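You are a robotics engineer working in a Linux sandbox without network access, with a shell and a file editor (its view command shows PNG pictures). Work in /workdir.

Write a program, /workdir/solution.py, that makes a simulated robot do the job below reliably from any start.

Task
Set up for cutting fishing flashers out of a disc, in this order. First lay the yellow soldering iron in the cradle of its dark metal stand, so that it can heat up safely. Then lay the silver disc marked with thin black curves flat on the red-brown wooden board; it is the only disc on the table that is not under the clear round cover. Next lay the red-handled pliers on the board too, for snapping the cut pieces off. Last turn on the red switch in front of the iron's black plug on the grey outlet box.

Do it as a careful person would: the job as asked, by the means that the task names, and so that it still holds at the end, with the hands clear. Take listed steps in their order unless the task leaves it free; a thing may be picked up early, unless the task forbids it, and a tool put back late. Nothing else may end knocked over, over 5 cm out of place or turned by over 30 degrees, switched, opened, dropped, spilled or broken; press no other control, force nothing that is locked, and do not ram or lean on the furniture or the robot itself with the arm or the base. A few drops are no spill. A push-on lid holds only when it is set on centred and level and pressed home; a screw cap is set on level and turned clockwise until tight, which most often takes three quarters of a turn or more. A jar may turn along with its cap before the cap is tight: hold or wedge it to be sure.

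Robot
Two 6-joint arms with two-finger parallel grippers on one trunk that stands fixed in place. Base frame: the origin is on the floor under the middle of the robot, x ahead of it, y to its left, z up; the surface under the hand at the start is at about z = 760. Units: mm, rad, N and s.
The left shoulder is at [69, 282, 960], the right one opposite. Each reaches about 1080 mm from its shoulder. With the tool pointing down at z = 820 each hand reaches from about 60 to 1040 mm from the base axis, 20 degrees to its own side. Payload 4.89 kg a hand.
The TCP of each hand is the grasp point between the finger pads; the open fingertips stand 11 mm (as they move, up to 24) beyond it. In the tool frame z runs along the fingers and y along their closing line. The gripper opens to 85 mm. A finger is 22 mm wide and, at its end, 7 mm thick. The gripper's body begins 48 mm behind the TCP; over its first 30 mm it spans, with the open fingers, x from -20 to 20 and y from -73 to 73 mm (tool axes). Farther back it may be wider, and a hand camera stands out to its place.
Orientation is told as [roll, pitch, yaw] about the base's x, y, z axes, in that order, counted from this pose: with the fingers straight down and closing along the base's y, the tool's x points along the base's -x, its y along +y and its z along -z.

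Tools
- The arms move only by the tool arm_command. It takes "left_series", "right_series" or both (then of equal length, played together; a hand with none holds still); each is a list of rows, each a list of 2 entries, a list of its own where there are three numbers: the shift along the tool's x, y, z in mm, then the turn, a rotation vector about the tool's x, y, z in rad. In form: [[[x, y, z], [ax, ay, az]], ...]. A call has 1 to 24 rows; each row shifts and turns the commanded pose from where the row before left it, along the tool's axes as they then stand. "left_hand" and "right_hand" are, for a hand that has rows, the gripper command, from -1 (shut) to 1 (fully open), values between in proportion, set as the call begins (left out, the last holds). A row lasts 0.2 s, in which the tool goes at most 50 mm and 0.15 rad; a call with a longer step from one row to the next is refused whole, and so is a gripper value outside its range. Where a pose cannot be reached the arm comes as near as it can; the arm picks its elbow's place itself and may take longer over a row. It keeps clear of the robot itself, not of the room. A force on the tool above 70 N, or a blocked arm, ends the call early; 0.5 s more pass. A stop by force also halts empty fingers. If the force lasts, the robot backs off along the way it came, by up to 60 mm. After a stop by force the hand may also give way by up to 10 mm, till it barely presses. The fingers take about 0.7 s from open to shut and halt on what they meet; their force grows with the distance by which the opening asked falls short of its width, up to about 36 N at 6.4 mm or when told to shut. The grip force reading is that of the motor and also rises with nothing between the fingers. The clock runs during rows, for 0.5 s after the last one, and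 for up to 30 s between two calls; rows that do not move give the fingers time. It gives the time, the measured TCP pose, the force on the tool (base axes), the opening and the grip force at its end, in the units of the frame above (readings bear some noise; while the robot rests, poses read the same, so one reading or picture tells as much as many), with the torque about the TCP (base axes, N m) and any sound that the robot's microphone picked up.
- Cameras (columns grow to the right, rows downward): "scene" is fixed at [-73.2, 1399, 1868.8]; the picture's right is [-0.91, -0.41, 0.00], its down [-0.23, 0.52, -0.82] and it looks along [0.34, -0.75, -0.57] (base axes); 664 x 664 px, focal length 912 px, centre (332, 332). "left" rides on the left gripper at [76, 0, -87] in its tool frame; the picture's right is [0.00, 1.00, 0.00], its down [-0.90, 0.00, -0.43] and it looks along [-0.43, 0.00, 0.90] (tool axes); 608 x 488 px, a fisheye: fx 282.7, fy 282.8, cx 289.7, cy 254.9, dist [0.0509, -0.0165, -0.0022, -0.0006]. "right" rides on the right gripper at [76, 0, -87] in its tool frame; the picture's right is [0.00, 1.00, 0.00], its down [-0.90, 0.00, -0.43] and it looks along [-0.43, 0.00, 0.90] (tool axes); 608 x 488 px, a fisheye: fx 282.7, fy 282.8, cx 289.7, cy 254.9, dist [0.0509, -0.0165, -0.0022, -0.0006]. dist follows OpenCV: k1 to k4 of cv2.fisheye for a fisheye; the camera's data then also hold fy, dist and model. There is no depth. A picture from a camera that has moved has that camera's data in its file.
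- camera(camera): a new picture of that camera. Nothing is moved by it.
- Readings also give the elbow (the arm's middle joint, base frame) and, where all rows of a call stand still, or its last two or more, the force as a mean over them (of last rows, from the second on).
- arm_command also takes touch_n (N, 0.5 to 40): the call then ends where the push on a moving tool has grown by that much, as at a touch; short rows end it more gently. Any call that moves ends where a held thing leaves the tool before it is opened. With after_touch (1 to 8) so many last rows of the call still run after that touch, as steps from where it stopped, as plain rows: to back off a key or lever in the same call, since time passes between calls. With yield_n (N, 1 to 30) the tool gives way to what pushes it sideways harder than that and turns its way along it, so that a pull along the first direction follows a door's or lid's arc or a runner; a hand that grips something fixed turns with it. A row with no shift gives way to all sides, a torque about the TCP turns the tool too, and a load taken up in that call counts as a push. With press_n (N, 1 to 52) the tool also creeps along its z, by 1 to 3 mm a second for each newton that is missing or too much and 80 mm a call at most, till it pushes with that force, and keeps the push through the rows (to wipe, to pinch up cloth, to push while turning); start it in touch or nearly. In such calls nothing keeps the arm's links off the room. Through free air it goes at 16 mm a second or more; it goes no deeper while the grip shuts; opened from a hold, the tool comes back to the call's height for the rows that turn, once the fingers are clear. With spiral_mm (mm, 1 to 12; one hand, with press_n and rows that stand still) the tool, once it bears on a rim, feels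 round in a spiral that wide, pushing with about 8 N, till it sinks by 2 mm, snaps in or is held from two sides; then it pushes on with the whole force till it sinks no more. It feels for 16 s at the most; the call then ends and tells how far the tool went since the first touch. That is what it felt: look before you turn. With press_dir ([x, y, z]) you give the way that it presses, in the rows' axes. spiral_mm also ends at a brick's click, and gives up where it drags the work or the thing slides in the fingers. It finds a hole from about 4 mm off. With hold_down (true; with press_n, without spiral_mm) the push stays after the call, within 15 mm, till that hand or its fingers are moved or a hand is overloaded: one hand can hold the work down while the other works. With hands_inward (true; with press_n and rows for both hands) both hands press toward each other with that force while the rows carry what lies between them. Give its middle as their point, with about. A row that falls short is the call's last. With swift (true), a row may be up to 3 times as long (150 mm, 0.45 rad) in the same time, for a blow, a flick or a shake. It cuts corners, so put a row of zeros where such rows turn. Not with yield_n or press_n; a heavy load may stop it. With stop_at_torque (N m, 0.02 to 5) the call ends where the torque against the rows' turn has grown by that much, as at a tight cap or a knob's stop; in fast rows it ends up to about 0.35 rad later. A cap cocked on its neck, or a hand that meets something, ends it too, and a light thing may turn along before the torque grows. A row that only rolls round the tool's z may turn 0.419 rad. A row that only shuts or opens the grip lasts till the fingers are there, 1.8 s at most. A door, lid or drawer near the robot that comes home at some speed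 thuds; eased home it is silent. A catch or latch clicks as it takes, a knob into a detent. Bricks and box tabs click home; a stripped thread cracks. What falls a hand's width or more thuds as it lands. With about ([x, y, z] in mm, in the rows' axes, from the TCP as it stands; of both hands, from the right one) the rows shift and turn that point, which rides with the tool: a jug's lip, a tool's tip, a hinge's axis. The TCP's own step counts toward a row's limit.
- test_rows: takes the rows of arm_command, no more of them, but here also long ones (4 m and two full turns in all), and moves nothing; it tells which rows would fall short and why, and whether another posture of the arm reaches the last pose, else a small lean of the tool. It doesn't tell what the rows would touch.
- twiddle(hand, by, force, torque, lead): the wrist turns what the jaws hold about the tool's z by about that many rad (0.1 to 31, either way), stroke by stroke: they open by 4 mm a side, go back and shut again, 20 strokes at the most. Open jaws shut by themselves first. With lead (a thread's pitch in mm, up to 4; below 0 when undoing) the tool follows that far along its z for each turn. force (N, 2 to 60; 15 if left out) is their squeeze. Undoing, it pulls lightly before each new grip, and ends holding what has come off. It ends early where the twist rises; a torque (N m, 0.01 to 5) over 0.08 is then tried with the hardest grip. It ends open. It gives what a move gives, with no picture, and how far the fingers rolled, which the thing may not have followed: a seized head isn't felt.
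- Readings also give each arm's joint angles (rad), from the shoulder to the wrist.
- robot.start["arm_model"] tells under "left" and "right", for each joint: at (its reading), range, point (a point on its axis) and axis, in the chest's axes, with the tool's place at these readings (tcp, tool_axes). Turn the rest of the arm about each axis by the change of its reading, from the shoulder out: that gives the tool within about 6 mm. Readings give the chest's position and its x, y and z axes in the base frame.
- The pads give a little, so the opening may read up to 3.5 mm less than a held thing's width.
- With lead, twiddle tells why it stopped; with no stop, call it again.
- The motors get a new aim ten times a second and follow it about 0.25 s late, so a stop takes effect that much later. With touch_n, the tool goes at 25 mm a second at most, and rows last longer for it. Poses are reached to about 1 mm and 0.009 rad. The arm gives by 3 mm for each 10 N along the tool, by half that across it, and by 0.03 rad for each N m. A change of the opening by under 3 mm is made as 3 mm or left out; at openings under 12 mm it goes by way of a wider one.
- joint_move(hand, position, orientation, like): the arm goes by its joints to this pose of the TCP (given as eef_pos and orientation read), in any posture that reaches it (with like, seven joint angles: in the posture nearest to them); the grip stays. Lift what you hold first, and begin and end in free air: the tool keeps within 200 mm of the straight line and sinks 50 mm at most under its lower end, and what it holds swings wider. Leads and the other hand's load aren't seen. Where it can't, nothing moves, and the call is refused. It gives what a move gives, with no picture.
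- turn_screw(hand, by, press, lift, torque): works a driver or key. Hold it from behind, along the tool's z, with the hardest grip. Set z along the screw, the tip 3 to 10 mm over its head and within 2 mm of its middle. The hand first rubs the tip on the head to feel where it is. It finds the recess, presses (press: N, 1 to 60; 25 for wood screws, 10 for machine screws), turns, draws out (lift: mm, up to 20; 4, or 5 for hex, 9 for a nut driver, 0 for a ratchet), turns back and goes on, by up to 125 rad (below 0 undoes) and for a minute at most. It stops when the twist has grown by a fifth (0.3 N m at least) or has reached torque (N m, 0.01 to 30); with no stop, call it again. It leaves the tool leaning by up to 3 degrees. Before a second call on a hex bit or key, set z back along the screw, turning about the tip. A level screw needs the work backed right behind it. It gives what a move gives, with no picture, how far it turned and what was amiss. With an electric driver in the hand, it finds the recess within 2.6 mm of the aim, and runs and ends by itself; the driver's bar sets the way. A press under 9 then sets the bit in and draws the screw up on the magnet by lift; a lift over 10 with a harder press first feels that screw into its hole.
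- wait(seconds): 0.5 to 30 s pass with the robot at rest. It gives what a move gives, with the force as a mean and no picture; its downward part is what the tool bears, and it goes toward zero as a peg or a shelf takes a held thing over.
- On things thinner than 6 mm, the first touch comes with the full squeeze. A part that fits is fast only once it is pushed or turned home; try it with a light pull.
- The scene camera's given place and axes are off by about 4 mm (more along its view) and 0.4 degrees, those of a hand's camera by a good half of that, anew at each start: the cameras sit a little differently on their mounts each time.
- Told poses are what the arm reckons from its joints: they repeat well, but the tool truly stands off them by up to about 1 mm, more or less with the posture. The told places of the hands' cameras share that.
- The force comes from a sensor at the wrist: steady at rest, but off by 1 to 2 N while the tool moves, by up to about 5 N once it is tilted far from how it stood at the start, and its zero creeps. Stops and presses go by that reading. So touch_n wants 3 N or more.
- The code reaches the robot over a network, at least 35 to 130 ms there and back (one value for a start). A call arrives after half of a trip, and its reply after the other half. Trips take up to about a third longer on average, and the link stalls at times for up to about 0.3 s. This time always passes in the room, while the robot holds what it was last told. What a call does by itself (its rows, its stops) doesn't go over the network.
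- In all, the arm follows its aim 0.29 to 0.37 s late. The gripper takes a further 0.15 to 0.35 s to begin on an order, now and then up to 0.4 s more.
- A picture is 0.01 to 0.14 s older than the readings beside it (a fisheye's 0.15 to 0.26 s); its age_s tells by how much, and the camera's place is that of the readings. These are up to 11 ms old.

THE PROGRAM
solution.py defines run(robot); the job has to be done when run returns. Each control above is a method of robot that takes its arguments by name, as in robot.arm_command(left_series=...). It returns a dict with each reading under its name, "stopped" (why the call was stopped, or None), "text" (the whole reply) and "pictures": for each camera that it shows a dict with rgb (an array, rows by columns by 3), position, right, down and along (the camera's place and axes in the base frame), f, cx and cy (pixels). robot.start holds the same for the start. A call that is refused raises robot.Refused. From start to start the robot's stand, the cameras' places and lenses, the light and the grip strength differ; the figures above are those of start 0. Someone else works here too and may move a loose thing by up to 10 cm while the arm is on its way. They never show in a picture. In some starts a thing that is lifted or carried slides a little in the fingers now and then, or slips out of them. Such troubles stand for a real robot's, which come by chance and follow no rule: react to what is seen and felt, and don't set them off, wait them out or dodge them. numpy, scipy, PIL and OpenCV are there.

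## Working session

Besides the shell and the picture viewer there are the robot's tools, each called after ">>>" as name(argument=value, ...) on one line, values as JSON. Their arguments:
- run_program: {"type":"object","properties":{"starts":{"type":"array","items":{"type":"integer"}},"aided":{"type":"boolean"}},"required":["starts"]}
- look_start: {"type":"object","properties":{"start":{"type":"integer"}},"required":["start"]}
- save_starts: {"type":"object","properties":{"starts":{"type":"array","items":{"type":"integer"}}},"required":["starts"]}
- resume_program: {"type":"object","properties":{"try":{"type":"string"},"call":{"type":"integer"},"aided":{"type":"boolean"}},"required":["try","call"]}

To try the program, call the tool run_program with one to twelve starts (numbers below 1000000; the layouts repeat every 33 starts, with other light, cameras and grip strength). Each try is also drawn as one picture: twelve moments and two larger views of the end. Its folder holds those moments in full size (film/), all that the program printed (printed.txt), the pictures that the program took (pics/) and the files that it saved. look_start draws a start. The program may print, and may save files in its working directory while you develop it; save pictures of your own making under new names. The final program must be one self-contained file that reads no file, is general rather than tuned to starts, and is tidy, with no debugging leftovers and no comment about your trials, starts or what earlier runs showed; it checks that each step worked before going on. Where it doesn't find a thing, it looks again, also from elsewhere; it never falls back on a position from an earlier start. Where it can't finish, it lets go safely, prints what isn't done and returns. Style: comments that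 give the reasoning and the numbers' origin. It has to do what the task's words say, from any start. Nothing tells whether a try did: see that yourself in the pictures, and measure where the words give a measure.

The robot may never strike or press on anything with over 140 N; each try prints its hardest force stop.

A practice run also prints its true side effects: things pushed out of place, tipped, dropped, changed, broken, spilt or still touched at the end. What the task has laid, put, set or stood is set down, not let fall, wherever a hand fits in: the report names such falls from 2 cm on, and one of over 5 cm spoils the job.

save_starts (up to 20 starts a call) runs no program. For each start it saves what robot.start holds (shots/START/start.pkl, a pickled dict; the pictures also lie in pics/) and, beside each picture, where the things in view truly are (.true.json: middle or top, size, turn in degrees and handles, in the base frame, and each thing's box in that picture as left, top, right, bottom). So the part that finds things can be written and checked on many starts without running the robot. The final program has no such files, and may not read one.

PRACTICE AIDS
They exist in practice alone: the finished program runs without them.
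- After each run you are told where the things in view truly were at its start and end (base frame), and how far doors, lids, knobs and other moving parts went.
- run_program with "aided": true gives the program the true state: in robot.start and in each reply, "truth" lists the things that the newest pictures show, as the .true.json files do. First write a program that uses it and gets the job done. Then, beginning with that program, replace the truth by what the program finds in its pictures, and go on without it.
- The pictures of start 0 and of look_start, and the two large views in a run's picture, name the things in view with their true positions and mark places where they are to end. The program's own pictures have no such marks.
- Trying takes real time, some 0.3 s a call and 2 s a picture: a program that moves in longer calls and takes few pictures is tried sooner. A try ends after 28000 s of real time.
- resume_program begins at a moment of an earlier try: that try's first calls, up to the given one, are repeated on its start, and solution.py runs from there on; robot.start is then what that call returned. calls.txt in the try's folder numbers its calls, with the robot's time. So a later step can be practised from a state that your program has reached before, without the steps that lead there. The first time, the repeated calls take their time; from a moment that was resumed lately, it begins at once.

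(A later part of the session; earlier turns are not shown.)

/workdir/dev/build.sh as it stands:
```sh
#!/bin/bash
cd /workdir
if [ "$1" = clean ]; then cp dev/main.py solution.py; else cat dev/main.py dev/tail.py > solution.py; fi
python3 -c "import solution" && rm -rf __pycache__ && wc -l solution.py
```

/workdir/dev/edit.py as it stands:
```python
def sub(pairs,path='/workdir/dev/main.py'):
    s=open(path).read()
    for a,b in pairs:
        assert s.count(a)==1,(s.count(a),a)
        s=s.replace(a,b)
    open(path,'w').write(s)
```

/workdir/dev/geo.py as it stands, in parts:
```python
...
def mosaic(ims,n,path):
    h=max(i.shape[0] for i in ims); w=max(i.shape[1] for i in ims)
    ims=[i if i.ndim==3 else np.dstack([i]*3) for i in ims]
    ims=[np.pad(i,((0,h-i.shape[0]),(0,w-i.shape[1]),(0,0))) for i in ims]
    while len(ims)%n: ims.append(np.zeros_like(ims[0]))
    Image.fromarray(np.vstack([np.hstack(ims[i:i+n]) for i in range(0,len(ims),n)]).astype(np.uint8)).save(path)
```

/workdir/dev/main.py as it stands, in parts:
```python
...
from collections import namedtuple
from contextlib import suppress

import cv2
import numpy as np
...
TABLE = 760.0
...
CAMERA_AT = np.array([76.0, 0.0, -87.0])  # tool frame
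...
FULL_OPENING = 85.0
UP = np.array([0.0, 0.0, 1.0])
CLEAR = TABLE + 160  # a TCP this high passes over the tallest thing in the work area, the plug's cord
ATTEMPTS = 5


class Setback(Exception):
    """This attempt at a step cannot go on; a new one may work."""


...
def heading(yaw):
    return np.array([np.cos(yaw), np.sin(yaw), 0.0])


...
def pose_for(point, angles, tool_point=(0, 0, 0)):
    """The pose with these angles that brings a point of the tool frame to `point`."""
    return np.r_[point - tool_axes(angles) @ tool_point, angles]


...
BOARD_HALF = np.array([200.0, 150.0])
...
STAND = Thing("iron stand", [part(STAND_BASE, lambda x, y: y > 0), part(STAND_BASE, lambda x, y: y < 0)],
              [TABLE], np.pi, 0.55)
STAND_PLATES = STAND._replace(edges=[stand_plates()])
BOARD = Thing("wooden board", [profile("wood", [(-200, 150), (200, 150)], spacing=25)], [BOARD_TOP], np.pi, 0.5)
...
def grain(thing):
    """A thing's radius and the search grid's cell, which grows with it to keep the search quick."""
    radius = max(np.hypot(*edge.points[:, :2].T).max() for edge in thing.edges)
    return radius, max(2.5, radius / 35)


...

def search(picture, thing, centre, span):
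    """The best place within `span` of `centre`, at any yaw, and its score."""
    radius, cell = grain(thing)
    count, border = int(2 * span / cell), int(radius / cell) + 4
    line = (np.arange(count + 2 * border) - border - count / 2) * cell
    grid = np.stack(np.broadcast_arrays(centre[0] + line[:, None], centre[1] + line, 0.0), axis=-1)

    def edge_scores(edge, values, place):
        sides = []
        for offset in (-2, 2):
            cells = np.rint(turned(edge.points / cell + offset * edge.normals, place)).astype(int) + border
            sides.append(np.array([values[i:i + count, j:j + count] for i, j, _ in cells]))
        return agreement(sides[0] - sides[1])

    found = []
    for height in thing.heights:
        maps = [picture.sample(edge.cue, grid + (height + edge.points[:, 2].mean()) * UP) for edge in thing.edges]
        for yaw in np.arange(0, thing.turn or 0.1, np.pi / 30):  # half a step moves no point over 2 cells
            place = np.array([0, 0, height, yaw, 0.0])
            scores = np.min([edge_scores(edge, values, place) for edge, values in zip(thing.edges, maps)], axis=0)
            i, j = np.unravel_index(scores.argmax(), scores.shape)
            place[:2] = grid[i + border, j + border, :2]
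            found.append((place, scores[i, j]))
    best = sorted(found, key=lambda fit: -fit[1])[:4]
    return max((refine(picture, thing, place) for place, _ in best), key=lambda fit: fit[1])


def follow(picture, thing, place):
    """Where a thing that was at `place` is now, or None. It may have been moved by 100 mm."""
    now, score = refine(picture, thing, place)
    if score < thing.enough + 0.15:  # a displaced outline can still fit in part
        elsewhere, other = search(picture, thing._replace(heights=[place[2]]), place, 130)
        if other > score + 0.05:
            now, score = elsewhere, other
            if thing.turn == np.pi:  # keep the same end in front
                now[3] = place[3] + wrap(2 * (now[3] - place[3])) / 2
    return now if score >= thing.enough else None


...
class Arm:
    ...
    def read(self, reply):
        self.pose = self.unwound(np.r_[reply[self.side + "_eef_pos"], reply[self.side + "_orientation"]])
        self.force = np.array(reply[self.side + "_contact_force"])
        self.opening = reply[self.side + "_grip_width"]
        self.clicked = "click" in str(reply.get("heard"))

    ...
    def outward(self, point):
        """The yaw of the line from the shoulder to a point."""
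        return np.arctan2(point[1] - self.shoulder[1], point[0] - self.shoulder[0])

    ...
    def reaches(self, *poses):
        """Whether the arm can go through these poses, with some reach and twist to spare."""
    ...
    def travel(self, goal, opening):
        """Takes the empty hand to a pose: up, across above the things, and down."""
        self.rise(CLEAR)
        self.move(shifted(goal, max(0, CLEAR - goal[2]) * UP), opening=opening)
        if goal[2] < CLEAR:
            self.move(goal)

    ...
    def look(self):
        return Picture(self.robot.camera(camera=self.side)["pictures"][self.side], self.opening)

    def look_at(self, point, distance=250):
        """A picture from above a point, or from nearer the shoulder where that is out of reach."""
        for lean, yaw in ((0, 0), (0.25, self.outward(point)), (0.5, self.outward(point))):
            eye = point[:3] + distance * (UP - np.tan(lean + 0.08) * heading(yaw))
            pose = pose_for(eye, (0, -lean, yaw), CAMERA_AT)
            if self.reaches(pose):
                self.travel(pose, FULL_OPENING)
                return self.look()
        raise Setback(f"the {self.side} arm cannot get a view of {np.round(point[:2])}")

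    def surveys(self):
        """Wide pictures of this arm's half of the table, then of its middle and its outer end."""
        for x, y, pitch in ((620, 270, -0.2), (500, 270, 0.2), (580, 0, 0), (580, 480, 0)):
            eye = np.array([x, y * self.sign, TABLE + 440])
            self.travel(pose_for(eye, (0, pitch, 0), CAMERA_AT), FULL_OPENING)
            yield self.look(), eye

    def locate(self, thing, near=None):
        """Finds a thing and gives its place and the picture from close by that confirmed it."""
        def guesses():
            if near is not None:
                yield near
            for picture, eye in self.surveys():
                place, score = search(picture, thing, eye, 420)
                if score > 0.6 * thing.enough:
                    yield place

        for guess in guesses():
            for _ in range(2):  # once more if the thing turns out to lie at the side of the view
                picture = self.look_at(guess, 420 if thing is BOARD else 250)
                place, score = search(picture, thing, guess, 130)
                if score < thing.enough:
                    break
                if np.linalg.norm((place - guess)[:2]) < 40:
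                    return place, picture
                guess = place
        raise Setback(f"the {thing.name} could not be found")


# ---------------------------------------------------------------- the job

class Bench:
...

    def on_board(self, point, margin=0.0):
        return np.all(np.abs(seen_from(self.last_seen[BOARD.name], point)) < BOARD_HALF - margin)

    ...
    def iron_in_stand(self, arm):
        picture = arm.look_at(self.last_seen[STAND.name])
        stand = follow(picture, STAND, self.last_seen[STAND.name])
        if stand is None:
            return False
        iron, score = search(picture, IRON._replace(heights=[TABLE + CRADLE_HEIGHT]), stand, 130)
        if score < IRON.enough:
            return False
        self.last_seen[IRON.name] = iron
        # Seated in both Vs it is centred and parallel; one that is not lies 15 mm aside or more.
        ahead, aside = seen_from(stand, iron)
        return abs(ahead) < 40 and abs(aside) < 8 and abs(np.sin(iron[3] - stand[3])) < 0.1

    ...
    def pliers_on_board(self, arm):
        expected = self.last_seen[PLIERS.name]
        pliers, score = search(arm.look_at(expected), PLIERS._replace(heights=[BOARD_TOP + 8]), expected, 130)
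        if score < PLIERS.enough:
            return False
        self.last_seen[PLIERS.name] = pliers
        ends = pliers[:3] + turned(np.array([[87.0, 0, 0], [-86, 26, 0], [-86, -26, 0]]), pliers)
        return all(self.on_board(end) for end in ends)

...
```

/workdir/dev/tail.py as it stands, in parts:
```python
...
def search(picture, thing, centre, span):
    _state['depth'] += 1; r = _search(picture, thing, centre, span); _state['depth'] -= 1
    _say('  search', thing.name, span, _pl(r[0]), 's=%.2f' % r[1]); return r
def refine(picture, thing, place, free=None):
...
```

View /workdir/runs/011_start1/film.png

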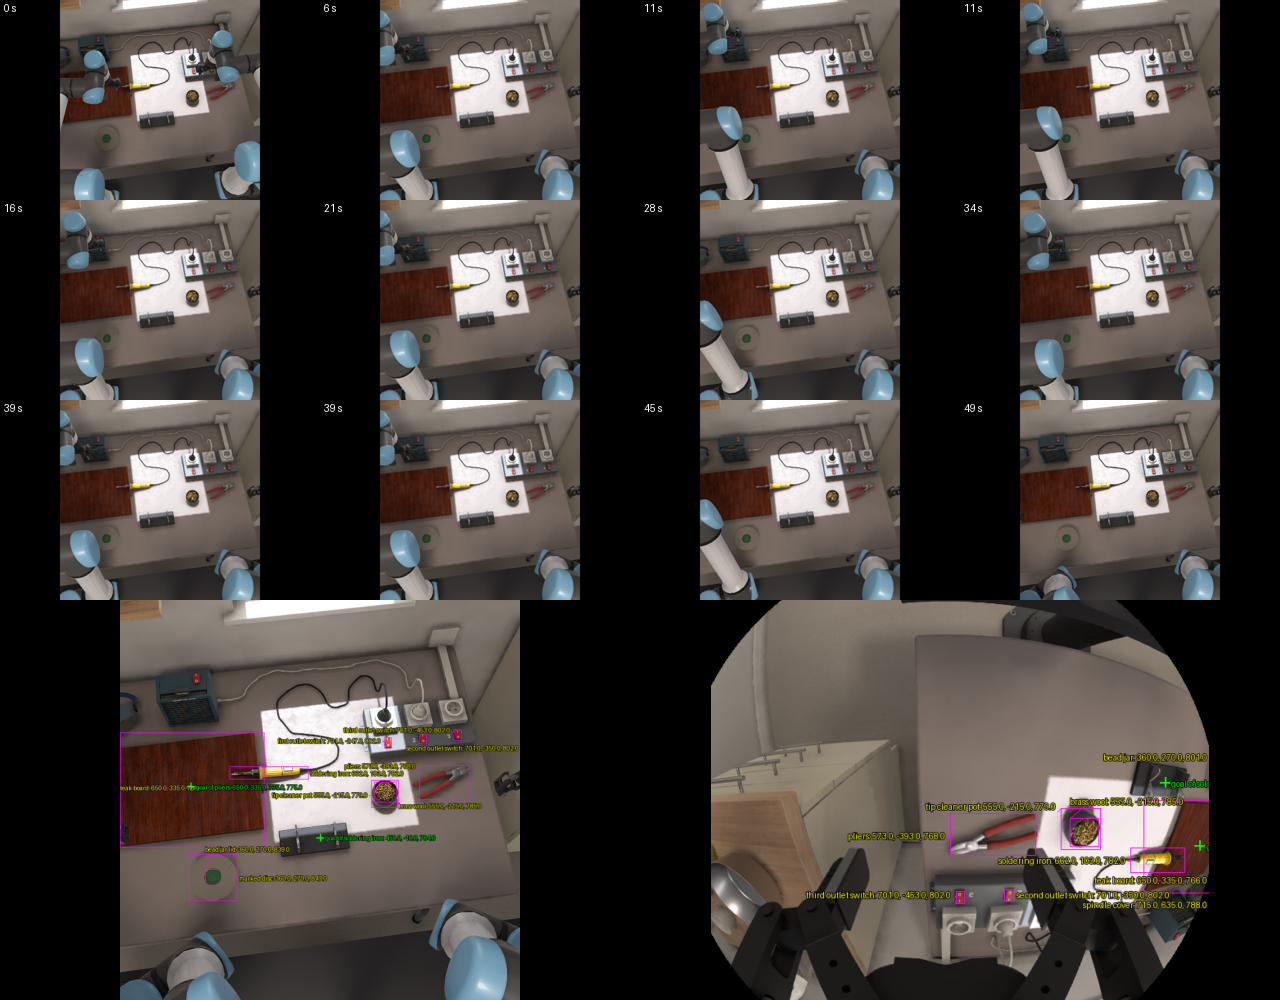

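```bash
cd /workdir && python3 - <<'E'
import sys; sys.path.insert(0,'dev')
from edit import sub
s=open('dev/main.py').read()
a=s.index('    def look_at(self'); b=s.index('    def on_board(self')
s=s[:a]+'''    def look_at(self, point, distance=250):
        """A picture from above a point, or slantwise from nearer the shoulder.

        Far points are always seen slantwise, which keeps the wrist from under the wall shelf.
        """
        for lean in (0, 0.25, 0.5) if point[0] < 700 else (0.25, 0.5):
            yaw = self.outward(point) if lean else 0
            eye = point[:3] + distance * (UP - np.tan(lean + 0.08) * heading(yaw))
            pose = pose_for(eye, (0, -lean, yaw), CAMERA_AT)
            if self.reaches(pose):
                self.travel(pose, FULL_OPENING)
                return self.look()
        raise Setback(f"the {self.side} arm cannot get a view of {np.round(point[:2])}")

    def survey(self, views):
        """Wide pictures from 440 mm above the table."""
        pictures = []
        for x, y, pitch in views:
            self.travel(pose_for([x, y * self.sign, TABLE + 440], (0, pitch, 0), CAMERA_AT), FULL_OPENING)
            pictures.append(self.look())
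        return pictures

    @cached_property
    def overview(self):
        return self.survey(MAIN_VIEWS)


# ---------------------------------------------------------------- the job

class Bench:
    def __init__(self, robot):
        self.left, self.right = Arm(robot, "left"), Arm(robot, "right")
        self.last_seen = {}  # where each thing was last seen in this run

    def guesses(self, arm, thing):
        """Rough places for a thing: where it last was, then from ever more pictures."""
        if thing.name in self.last_seen:
            yield self.last_seen[thing.name]
        # The work lies between the table's front edge and the board's back edge; behind that are
        # the fan and other tall things.
        back = 1000 if thing is BOARD else self.last_seen[BOARD.name][0] + BOARD_HALF[1]
        for views in (None, OTHER_VIEWS, MAIN_VIEWS):
            fits = []
            for picture in arm.survey(views) if views else arm.overview:
                y = picture.shot["position"][1]
                fits.append(search(picture, thing, ((250 + back) / 2, y), ((back - 250) / 2, 420)))
            for place, score in sorted(fits, key=lambda fit: -fit[1]):
                if score > 0.7 * thing.enough:  # from afar things are blurred and partly hidden
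                    yield place

    def locate(self, arm, thing):
        """Finds a thing and gives its place and the picture from close by that confirmed it."""
        for guess in self.guesses(arm, thing):
            for _ in range(2):  # once more if the thing turns out to lie at the side of the view
                picture = arm.look_at(guess, 420 if thing is BOARD else 250)
                place, score = search(picture, thing, guess)
                if score < thing.enough:
                    break
                if np.linalg.norm((place - guess)[:2]) < 40:
                    self.last_seen[thing.name] = place
                    return place, picture
                guess = place
        raise Setback(f"the {thing.name} could not be found")

'''+s[b:]
open('dev/main.py','w').write(s)
sub([
('from contextlib import suppress\n','from contextlib import suppress\nfrom functools import cached_property\n'),
('ATTEMPTS = 5\n','''ATTEMPTS = 5
# Camera x, y (toward the arm's own side) and pitch: the far and the near part of the arm's half
# of the table; failing those, the table's middle and its outer end.
MAIN_VIEWS = ((620, 270, -0.2), (500, 270, 0.2))
OTHER_VIEWS = ((580, 0, 0), (580, 480, 0))
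'''),
('''def search(picture, thing, centre, span):
    """The best place within `span` of `centre`, at any yaw, and its score."""
    radius, cell = grain(thing)
    count, border = int(2 * span / cell), int(radius / cell) + 4
    line = (np.arange(count + 2 * border) - border - count / 2) * cell
    grid = np.stack(np.broadcast_arrays(centre[0] + line[:, None], centre[1] + line, 0.0), axis=-1)
''','''def search(picture, thing, centre, span=(130, 130)):
    """The best place within `span` of `centre`, at any yaw, and its score.

    The usual span covers a thing that someone has moved by 100 mm.
    """
    radius, cell = grain(thing)
    rows, columns = (int(2 * half / cell) for half in span)
    border = int(radius / cell) + 4
    xs, ys = (middle + (np.arange(-border, count + border) - count / 2) * cell
              for middle, count in zip(centre, (rows, columns)))
    grid = np.stack(np.broadcast_arrays(xs[:, None], ys, 0.0), axis=-1)
'''),
('values[i:i + count, j:j + count]','values[i:i + rows, j:j + columns]'),
('heights=[place[2]]), place, 130)','heights=[place[2]]), place)'),
('CRADLE_HEIGHT]), stand, 130)','CRADLE_HEIGHT]), stand)'),
('BOARD_TOP + 8]), expected, 130)','BOARD_TOP + 8]), expected)'),
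('[TABLE], np.pi, 0.55)','[TABLE], np.pi, 0.65)'),
])
sub([('def search(picture, thing, centre, span):','def search(picture, thing, centre, span=(130, 130)):'),("thing.name, span,","thing.name, span[1],")],'/workdir/dev/tail.py')
E
dev/build.sh
```

```text
846 solution.py
```

>>> run_program(starts=[1])

```text
start 1: the program ran to its end; ended at 311 s after 185 calls; force stops 0; side effects: none; picture: runs/012_start1/film.png
truly, at the start (base frame, mm): soldering iron middle [662.0, 103.0, 782.0], turned -90.0 degrees; iron stand cradle top [450.0, -10.0, 784.0], turned -90.0 degrees; marked disc middle [360.0, 270.0, 847.0], turned -90.0 degrees; teak board middle [650.0, 335.0, 766.0], turned -90.0 degrees; pliers middle [573.0, -393.0, 768.0], turned -72.0 degrees; first outlet switch middle [701.0, -247.0, 802.0], turned to -14.0 degrees (shut -14.0, open 14.0); brass wool middle [555.0, -215.0, 785.0], turned -70.0 degrees; tip cleaner pot middle [555.0, -215.0, 779.0], turned -70.0 degrees; bead jar lid middle [360.0, 270.0, 839.0], turned -90.0 degrees; second outlet switch middle [701.0, -350.0, 802.0], turned to -14.0 degrees (shut -14.0, open 14.0); soldering iron plug middle [775.0, -247.0, 827.0], turned -90.0 degrees; fume fan plug middle [775.0, -350.0, 827.0], turned -90.0 degrees; bead jar middle [360.0, 270.0, 801.0], turned -90.0 degrees; third outlet switch middle [701.0, -453.0, 802.0], turned to -14.0 degrees (shut -14.0, open 14.0); iron stand middle [450.0, 0.0, 787.0], turned -90.0 degrees; dusty carbon filter middle [869.0, 310.0, 854.0], turned -90.0 degrees
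truly, at the end (base frame, mm): soldering iron middle [450.0, -14.0, 801.0], turned -90.0 degrees; iron stand cradle top [450.0, -10.0, 784.0], turned -90.0 degrees; marked disc middle [623.0, 400.0, 773.0], turned -75.0 degrees; teak board middle [650.0, 335.0, 766.0], turned -90.0 degrees; pliers middle [494.0, -389.0, 768.0], turned -79.0 degrees; first outlet switch middle [701.0, -247.0, 802.0], turned to -14.0 degrees (shut -14.0, open 14.0); bead jar lid middle [360.0, 270.0, 839.0], turned -90.0 degrees; bead jar middle [360.0, 270.0, 801.0], turned -90.0 degrees; steel dish middle [565.0, 650.0, 771.0], turned -87.0 degrees; pierced flasher leaf middle [566.0, 650.0, 765.0], turned -85.0 degrees; third outlet switch middle [701.0, -453.0, 802.0], turned to -14.0 degrees (shut -14.0, open 14.0); second outlet switch middle [701.0, -350.0, 802.0], turned to -14.0 degrees (shut -14.0, open 14.0); brass wool middle [555.0, -215.0, 785.0], turned -71.0 degrees; tip cleaner pot middle [555.0, -215.0, 779.0], turned -70.0 degrees; spindle cover middle [715.0, 635.0, 788.0], turned -90.0 degrees; spoilt leaf middle [389.0, 800.0, 765.0], turned 103.0 degrees
truly, parts that move: first outlet switch turns from -14 (shut) to 14 (open) degrees: -14 at the start, -14 to -14 on the way, -14 at the end; second outlet switch turns from -14 (shut) to 14 (open) degrees: -14 at the start, -14 to -14 on the way, -14 at the end; third outlet switch turns from -14 (shut) to 14 (open) degrees: -14 at the start, -14 to -14 on the way, -14 at the end; fume fan switch turns from -14 (shut) to 14 (open) degrees: -14 at the start, -14 to -14 on the way, -14 at the end
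Setback: the pliers could not be found.
Setback: the pliers could not be found.
Setback: the pliers could not be found.
Setback: the pliers could not be found.
Setback: the pliers could not be found.
Not done: lay the pliers on the board; turn on the iron's switch.
```

```bash
cd /workdir && cut -c1-190 runs/012_start1/log.txt | sed -n 8,112p
```

```text
   8.6 L move [ 688.8  333.1 1105. ] [0. 0. 0.] {'opening': 85.0} err [ 0.  -0.  -0.5] F [-0.7 -0.2  0.5] w 85.2 el 1.31  
   8.6 L PICTURE 3 w 85.2
   8.6   search wooden board 130 [649.3 333.7 772.0 89.8deg] s=0.98
   8.6   search iron stand 420 [591.6 662.0 760.0 91.5deg] s=0.40
   8.6   search iron stand 420 [447.5 -0.9 760.0 90.1deg] s=0.90
  14.0 L move [503.4  -0.9 923. ] [0. 0. 0.] {'opening': 85.0} err [-0.   0.3 -0.2] F [0.4 0.6 0.2] w 85.2 el 1.71  
  14.0 L PICTURE 4 w 85.2
  14.0   search iron stand 130 [449.0 -0.7 760.0 89.9deg] s=0.88
  14.0   match iron stand 0.47
  14.0   match iron stand -0.32
  14.0   search soldering iron 420 [662.1 101.5 782.0 88.6deg] s=0.79
  14.0   search soldering iron 420 [584.8 -173.7 782.0 75.1deg] s=0.17
  21.4 L move [718.1 101.5 945. ] [0. 0. 0.] {'opening': 85.0} err [0.6 0.7 0.1] F [-0.1 -0.1  0.1] w 85.2 el 1.26  
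  21.4 L PICTURE 5 w 85.2
  21.4   search soldering iron 130 [661.4 104.3 782.0 89.1deg] s=0.74
  21.4   refine soldering iron [661.4 104.3 782.0 89.1deg] -> [661.4 104.2 782.0 89.1deg] s=0.74
  25.4 L move [661.3  96.2 920. ] [  0.    0.  269.1] {'opening': 55} err [ 0.5 -0.   0.2] F [ 0.3 -0.1  0.2] w 55.2 el 1.48  
  26.7 L move [661.3  96.2 858. ] [  0.    0.  269.1] {} err [-0.5  0.3 -0.4] F [0.3 0.3 0.4] w 55.2 el 1.54  
  26.7 L PICTURE 6 w 55.2
  26.7   refine soldering iron [661.4 104.2 782.0 89.1deg] -> [661.3 101.4 782.0 90.0deg] s=0.79
  26.7   refine soldering iron [661.3 101.4 782.0 90.0deg] -> [661.3 101.4 782.0 90.0deg] s=0.79
  30.7 L move [661.3  93.4 788. ] [  0.   0. 270.] {'step': 5, 'touch': 4} err [ 0.3 -0.  -0.4] F [ 0.   0.4 -0.1] w 55.2 el 1.58  
  30.7 L PICTURE 7 w 55.2
  30.7   refine soldering iron [661.3 101.4 782.0 90.0deg] -> [662.4 99.6 782.0 88.6deg] s=0.91
  30.7   refine soldering iron [662.4 99.6 782.0 88.6deg] -> [662.7 99.5 782.0 89.3deg] s=0.91
  33.4 L grip 0 -> 26.4 F [0.1 0.1 0.1] 
  35.1 L move [661.3  93.4 865. ] [  0.   0. -90.] {'step': 20} err [ 0.4  0.3 -0.5] F [-0.1  0.1 -1.5] w 26.4 el 1.53  
  38.0 L move [448.9 -22.8 865. ] [  0.    0.  269.9] {'step': 25} err [ 1.2  0.3 -0.6] F [ 0.4  0.3 -1.3] w 26.4 el 1.84  
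  38.0 L PICTURE 8 w 26.4
  38.0   refine iron stand [449.0 -0.7 760.0 89.9deg] -> [448.8 -1.3 760.0 89.9deg] s=0.56
  38.0   refine iron's collar [450.0 -2.4 858.4 90.3deg] -> [450.0 1.4 858.4 90.3deg] s=0.00
  38.0   refine iron's collar [450.0 -9.4 858.4 90.3deg] -> [450.5 -16.5 858.4 90.3deg] s=0.88
  38.0   refine iron's collar [450.1 -16.4 858.4 90.3deg] -> [450.5 -16.6 858.4 90.3deg] s=0.88
  38.0   refine iron's collar [450.1 -23.4 858.4 90.3deg] -> [450.5 -16.5 858.4 90.3deg] s=0.88
  38.0   refine iron's collar [450.1 -30.4 858.4 90.3deg] -> [450.5 -16.5 858.4 90.3deg] s=0.88
  39.6 L move [448.7 -23.2 842. ] [  0.    0.  269.9] {'step': 15} err [ 0.2 -0.2 -0.6] F [ 0.2  0.4 -1.2] w 26.4 el 1.85  
  41.1 L move [448.7 -23.2 822. ] [  0.    0.  269.9] {'step': 5, 'touch': 5} err [ 0.7 -0.3 -0.8] F [ 0.4  0.  -0.4] w 26.4 el 1.87  
  43.4 L move [448.7 -23.2 799. ] [  0.    0.  269.9] {'step': 2, 'touch': 5} err [ 1.1 -0.5 11.4] F [0.3 0.7 0.5] w 26.4 el 1.88  stopped in row 8 (left hand): the force on the tool changed
  44.9 L grip 46.4 -> 47.2 F [0.1 0.3 0.3] 
  46.8 L move [449.8 -23.7 920. ] [ -0.1  -0.2 -89.8] {'step': 25} err [-0.6  0.1  0.2] F [-0.1  0.4 -0.3] w 47.2 el 1.78  
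  50.2 L move [504.9  -0.7 923. ] [0. 0. 0.] {'opening': 85.0} err [-0.7 -0.4 -0.1] F [-0.4  0.3  0.1] w 85.2 el 1.70  
  50.2 L PICTURE 9 w 85.2
  50.2   refine iron stand [449.0 -0.7 760.0 89.9deg] -> [449.1 -1.4 760.0 90.1deg] s=0.84
  50.2   search soldering iron 130 [449.0 -12.8 801.0 89.6deg] s=0.94
  53.8 L move [ 691.7  333.7 1105. ] [0. 0. 0.] {'opening': 85.0} err [ 0.8 -1.4  1.4] F [0.  0.2 0. ] w 85.2 el 1.29  
  53.8 L PICTURE 10 w 85.2
  53.8   search wooden board 130 [649.0 333.6 772.0 89.8deg] s=0.99
  53.8   search marked disc 420 [798.9 563.9 907.1 0.0deg] s=0.22
  53.8   search marked disc 420 [358.1 269.6 843.0 0.0deg] s=0.30
  58.6 L move [ 414.   269.6 1006. ] [0. 0. 0.] {'opening': 85.0} err [ 0.9 -0.9  1. ] F [0.2 0.5 0. ] w 85.2 el 2.15  
  58.6 L PICTURE 11 w 85.2
  58.6   search marked disc 130 [360.0 270.1 843.1 0.0deg] s=0.65
  60.9 L move [420.  374.  993.1] [  0.   0. -30.] {'opening': 36} err [ 1.6 -1.1  1.7] F [0.3 0.2 0.1] w 35.5 el 2.22  
  64.2 L move [420.  374.  943.1] [-90.   0. -30.] {} err [ 1.5 -0.5  1.3] F [ 1.9  1.  -0.7] w 35.5 el 1.83  
  66.2 L move [420.  374.  846.1] [-90.   0. -30.] {'step': 20, 'touch': None} err [ 1.6 -0.3  2. ] F [ 2.1  0.8 -0.5] w 35.5 el 1.85  
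  66.2 L PICTURE 12 w 35.5
  66.2   refine jar under the disc [360.0 270.1 842.1 -100.3deg] -> [355.2 252.9 843.9 -100.3deg] s=0.95
  69.5 L move [391.  323.7 847. ] [-90.   0. -30.] {'step': 5, 'touch': 5} err [1.2 0.2 1.3] F [ 2.2  0.8 -0.9] w 35.5 el 1.98  
  69.5 L PICTURE 13 w 35.5
  69.5   refine jar under the disc [360.0 270.1 843.0 -93.4deg] -> [355.4 252.0 842.2 -93.4deg] s=0.93
  71.0 L grip 0 -> 1.2 F [ 2.1  1.  -1. ] 
  72.5 L move [391.  323.7 869. ] [-90.   0. -30.] {'step': 8} err [1.4 0.3 1.7] F [ 2.1  1.3 -1.7] w 1.2 el 1.98  
  74.4 L move [437.5 404.3 874. ] [-90.   0. -30.] {'step': 20} err [ 1.6 -0.1  1.8] F [ 1.9  0.6 -1. ] w 1.2 el 1.76  
  78.2 L move [634.2 446.  873.7] [-54.   0. -15.] {'step': 22} err [ 1.5 -1.5  2.8] F [1.3 1.1 0.2] w 1.2 el 1.52  
  78.2 L PICTURE 14 w 1.2
  78.2   match wooden board 0.61
  79.6 L move [634.2 446.  855.7] [-54.   0. -15.] {'step': 12} err [ 1.4 -1.5  3.1] F [ 1.6  0.9 -0.1] w 1.2 el 1.53  
  81.3 L move [634.2 446.  845.7] [-54.   0. -15.] {'step': 2, 'touch': 4} err [ 1.6 -1.6  2.6] F [ 1.4  1.4 -0.2] w 1.2 el 1.54  
  82.7 L grip 26 -> 25.9 F [1.5 1.5 0. ] 
  85.0 L move [636.7 455.3 805.5] [-54.   0. -15.] {'step': 6} err [ 1.7 -1.6  3.1] F [2.  1.1 0.4] w 25.9 el 1.54  
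  87.1 L move [637.3 457.6 806.1] [-40.   0. -15.] {'step': 15} err [ 2.4 -1.7  2.6] F [1.1 0.8 0.2] w 25.9 el 1.65  
  89.0 L move [645.1 486.6 806.1] [-40.   0. -15.] {'step': 6} err [ 2.2 -1.6  2.7] F [1.4 0.8 0.4] w 25.9 el 1.59  
  90.5 L move [645.1 486.6 920. ] [-40.   0. -15.] {} err [ 2.3 -1.6  3. ] F [0.9 1.3 0.2] w 25.9 el 1.50  
  92.9 L move [680.2 408.6 935. ] [0. 0. 0.] {'opening': 85.0} err [ 1.5 -1.4  3.2] F [-0.2  0.5  0.2] w 85.2 el 1.66  
  92.9 L PICTURE 15 w 85.2
  92.9   refine marked disc on the board [624.2 408.6 772.0 0.0deg] -> [622.7 400.0 772.6 0.0deg] s=1.00
  95.0 L move [ 691.3  333.6 1105. ] [0. 0. 0.] {'opening': 85.0} err [ 0.3 -2.1  3.3] F [0.5 0.8 0.1] w 85.2 el 1.29  
  95.0 L PICTURE 16 w 85.2
  95.0   search wooden board 130 [649.2 333.7 772.0 89.9deg] s=0.99
  97.8 L move [ 420.  480. 1050.] [0. 0. 0.] {'opening': 85.0} err [ 1.  -1.3  2. ] F [0.9 0.2 0.4] w 85.2 el 2.09  
 100.5 R move [ 711.8 -270.  1129.8] [  0.  -11.5   0. ] {'opening': 85.0} err [0.3 0.2 0.4] F [ 0.  -1.1  0.2] w 85.2 el 1.34  
 100.5 R PICTURE 17 w 85.2
 102.4 R move [ 557.2 -270.  1099.6] [ 0.  11.5  0. ] {'opening': 85.0} err [ 0.1 -0.3  1.4] F [ 0.6 -0.6  0.3] w 85.2 el 1.49  
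 102.4 R PICTURE 18 w 85.2
 102.4   search pliers 420 [580.6 -395.3 768.0 -72.1deg] s=0.87
 102.4   search pliers 420 [580.5 -397.4 768.0 -71.8deg] s=0.91
 110.1 R move [ 636.5 -397.4  931. ] [0. 0. 0.] {'opening': 85.0} err [-0.1  0.6  0.6] F [0.2 0.2 0. ] w 85.2 el 1.80  
 110.1 R PICTURE 19 w 85.2
 110.1   search pliers 130 [580.8 -393.9 768.0 -71.9deg] s=0.95
 110.1   refine pliers [580.8 -393.9 768.0 -71.9deg] -> [580.8 -393.6 768.0 -71.8deg] s=0.95
 115.0 R move [ 579.3 -388.8  920. ] [  0.  -17.2 468.2] {'opening': 76} err [-0.5  0.4  0.8] F [ 0.4 -0.4  0. ] w 76.3 el 1.90  
 116.3 R move [ 579.3 -388.8  854. ] [  0.  -17.2 468.2] {} err [0.2 0.1 1.2] F [ 0.2 -0.7  0.2] w 76.3 el 1.97  
 116.3 R PICTURE 20 w 76.3
 116.3   refine pliers [580.8 -393.6 768.0 -71.8deg] -> [580.7 -388.2 768.0 -72.3deg] s=0.93
 116.3   refine pliers [580.7 -388.2 768.0 -72.3deg] -> [580.8 -388.3 768.0 -72.3deg] s=0.93
 120.2 R move [ 579.3 -383.5  784. ] [  0.  -17.2 467.7] {'step': 5, 'touch': 4} err [-0.2 -1.   7. ] F [ 1.8 -1.   1.4] w 76.3 el 2.02  stopped in row 15 (right hand): the force on the tool
 121.3 R move [ 579.1 -384.5  797. ] [  0.1 -17.2 107.7] {} err [-0.3  0.2 -0.2] F [ 0.6 -0.3 -0.4] w 76.3 el 2.02  
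 121.3 R PICTURE 21 w 76.3
 121.3   refine pliers [580.8 -388.3 768.0 -72.3deg] -> [590.2 -384.1 768.0 -84.1deg] s=0.00
 121.3   search pliers 130 [554.6 -323.9 768.0 -4.6deg] s=0.15
 122.9 R grip 76 -> 76.3 F [ 0.6 -0.3 -0.4] 
 124.4 R move [ 579.1 -384.5  854. ] [  0.1 -17.2 107.7] {'step': 20} err [-0.5  0.3  0.3] F [ 0.  -0.5 -1.1] w 76.3 el 1.98  
 125.8 R move [ 579.1 -384.5  920. ] [  0.1 -17.2 107.7] {} err [-0.3  0.3 -0.2] F [ 0.6  0.3 -0.4] w 76.3 el 1.91  
 130.0 R move [ 636.8 -388.3  931. ] [0. 0. 0.] {'opening': 85.0} err [ 0.3 -0.2  0.3] F [ 0.  -0.5  0.1] w 85.2 el 1.80  
 130.0 R PICTURE 22 w 85.2
```

```bash
cd /workdir && cut -c1-150 runs/012_start1/log.txt | sed -n 113,135p; cat > dev/pics.py <<'E'
import glob,json,numpy as np
from PIL import Image
def load(run,k):
    """k-th hand picture that the program took (1-based)"""
    f=sorted([f for f in glob.glob(f'/workdir/runs/{run}/pics/*.png') if not f.split('/')[-1].startswith('000_')],key=lambda f:int(f.split('/')[-1].split('_')[0]))[k-1]
    d={a:(np.array(b) if isinstance(b,list) else b) for a,b in json.load(open(f[:-4]+'.json')).items()}
    d['rgb']=np.array(Image.open(f).convert('RGB')); return d
if __name__=='__main__':
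    import sys; from geo import mosaic
    mosaic([load(sys.argv[1],int(k))['rgb'] for k in sys.argv[2:]],3,'/workdir/out/a.png')
E
python3 dev/pics.py 012_start1 8 12 13 20 21 22
```

```text
 130.0   search pliers 130 [459.9 -328.0 768.0 7.7deg] s=0.13
 130.0   search pliers 420 [580.6 -395.3 768.0 -72.1deg] s=0.87
 130.0   search pliers 420 [580.5 -397.4 768.0 -71.8deg] s=0.91
 136.9 R move [ 636.5 -397.4  931. ] [0. 0. 0.] {'opening': 85.0} err [ 0.4 -0.3 -0.1] F [0.3 0.2 0.2] w 85.2 el 1.80  
 136.9 R PICTURE 23 w 85.2
 136.9   search pliers 130 [470.5 -361.9 768.0 21.2deg] s=0.13
 138.6 R move [ 636.5 -395.3  931. ] [0. 0. 0.] {'opening': 85.0} err [0.5 0.  0.2] F [ 0.1 -0.6  0.1] w 85.2 el 1.80  
 138.6 R PICTURE 24 w 85.2
 138.6   search pliers 130 [479.0 -390.1 768.0 27.2deg] s=0.14
 142.2 R move [ 656.    0. 1113.] [0. 0. 0.] {'opening': 85.0} err [-0.4  0.1  0.2] F [ 0.1 -0.9  0. ] w 85.2 el 0.92  
 142.2 R PICTURE 25 w 85.2
 145.4 R move [ 656. -480. 1113.] [0. 0. 0.] {'opening': 85.0} err [-1.  -0.1  0.5] F [-0.2  0.3  0. ] w 85.2 el 1.40  
 145.4 R PICTURE 26 w 85.2
 145.4   search pliers 420 [518.0 -412.6 768.0 -64.8deg] s=0.16
 145.4   search pliers 420 [505.9 -406.3 768.0 -118.2deg] s=0.05
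 152.5 R move [ 711.8 -270.  1129.8] [  0.  -11.5   0. ] {'opening': 85.0} err [-0.7  0.4  0.4] F [-0.3 -0.4  0. ] w 85.2 el 1.34  
 152.5 R PICTURE 27 w 85.2
 154.4 R move [ 557.2 -270.  1099.6] [ 0.  11.5  0. ] {'opening': 85.0} err [-0.6  0.5  0.4] F [ 0.6 -0.2 -0.3] w 85.2 el 1.49  
 154.4 R PICTURE 28 w 85.2
 154.4   search pliers 420 [545.5 -399.0 768.0 -85.8deg] s=0.14
 154.4   search pliers 420 [718.8 -366.4 768.0 86.0deg] s=0.19
 160.6 L move [ 691.6  333.7 1105. ] [0. 0. 0.] {'opening': 85.0} err [-0.2 -2.7  3.3] F [0.2 0.7 0.4] w 85.2 el 1.29  
 160.6 L PICTURE 29 w 85.2
```

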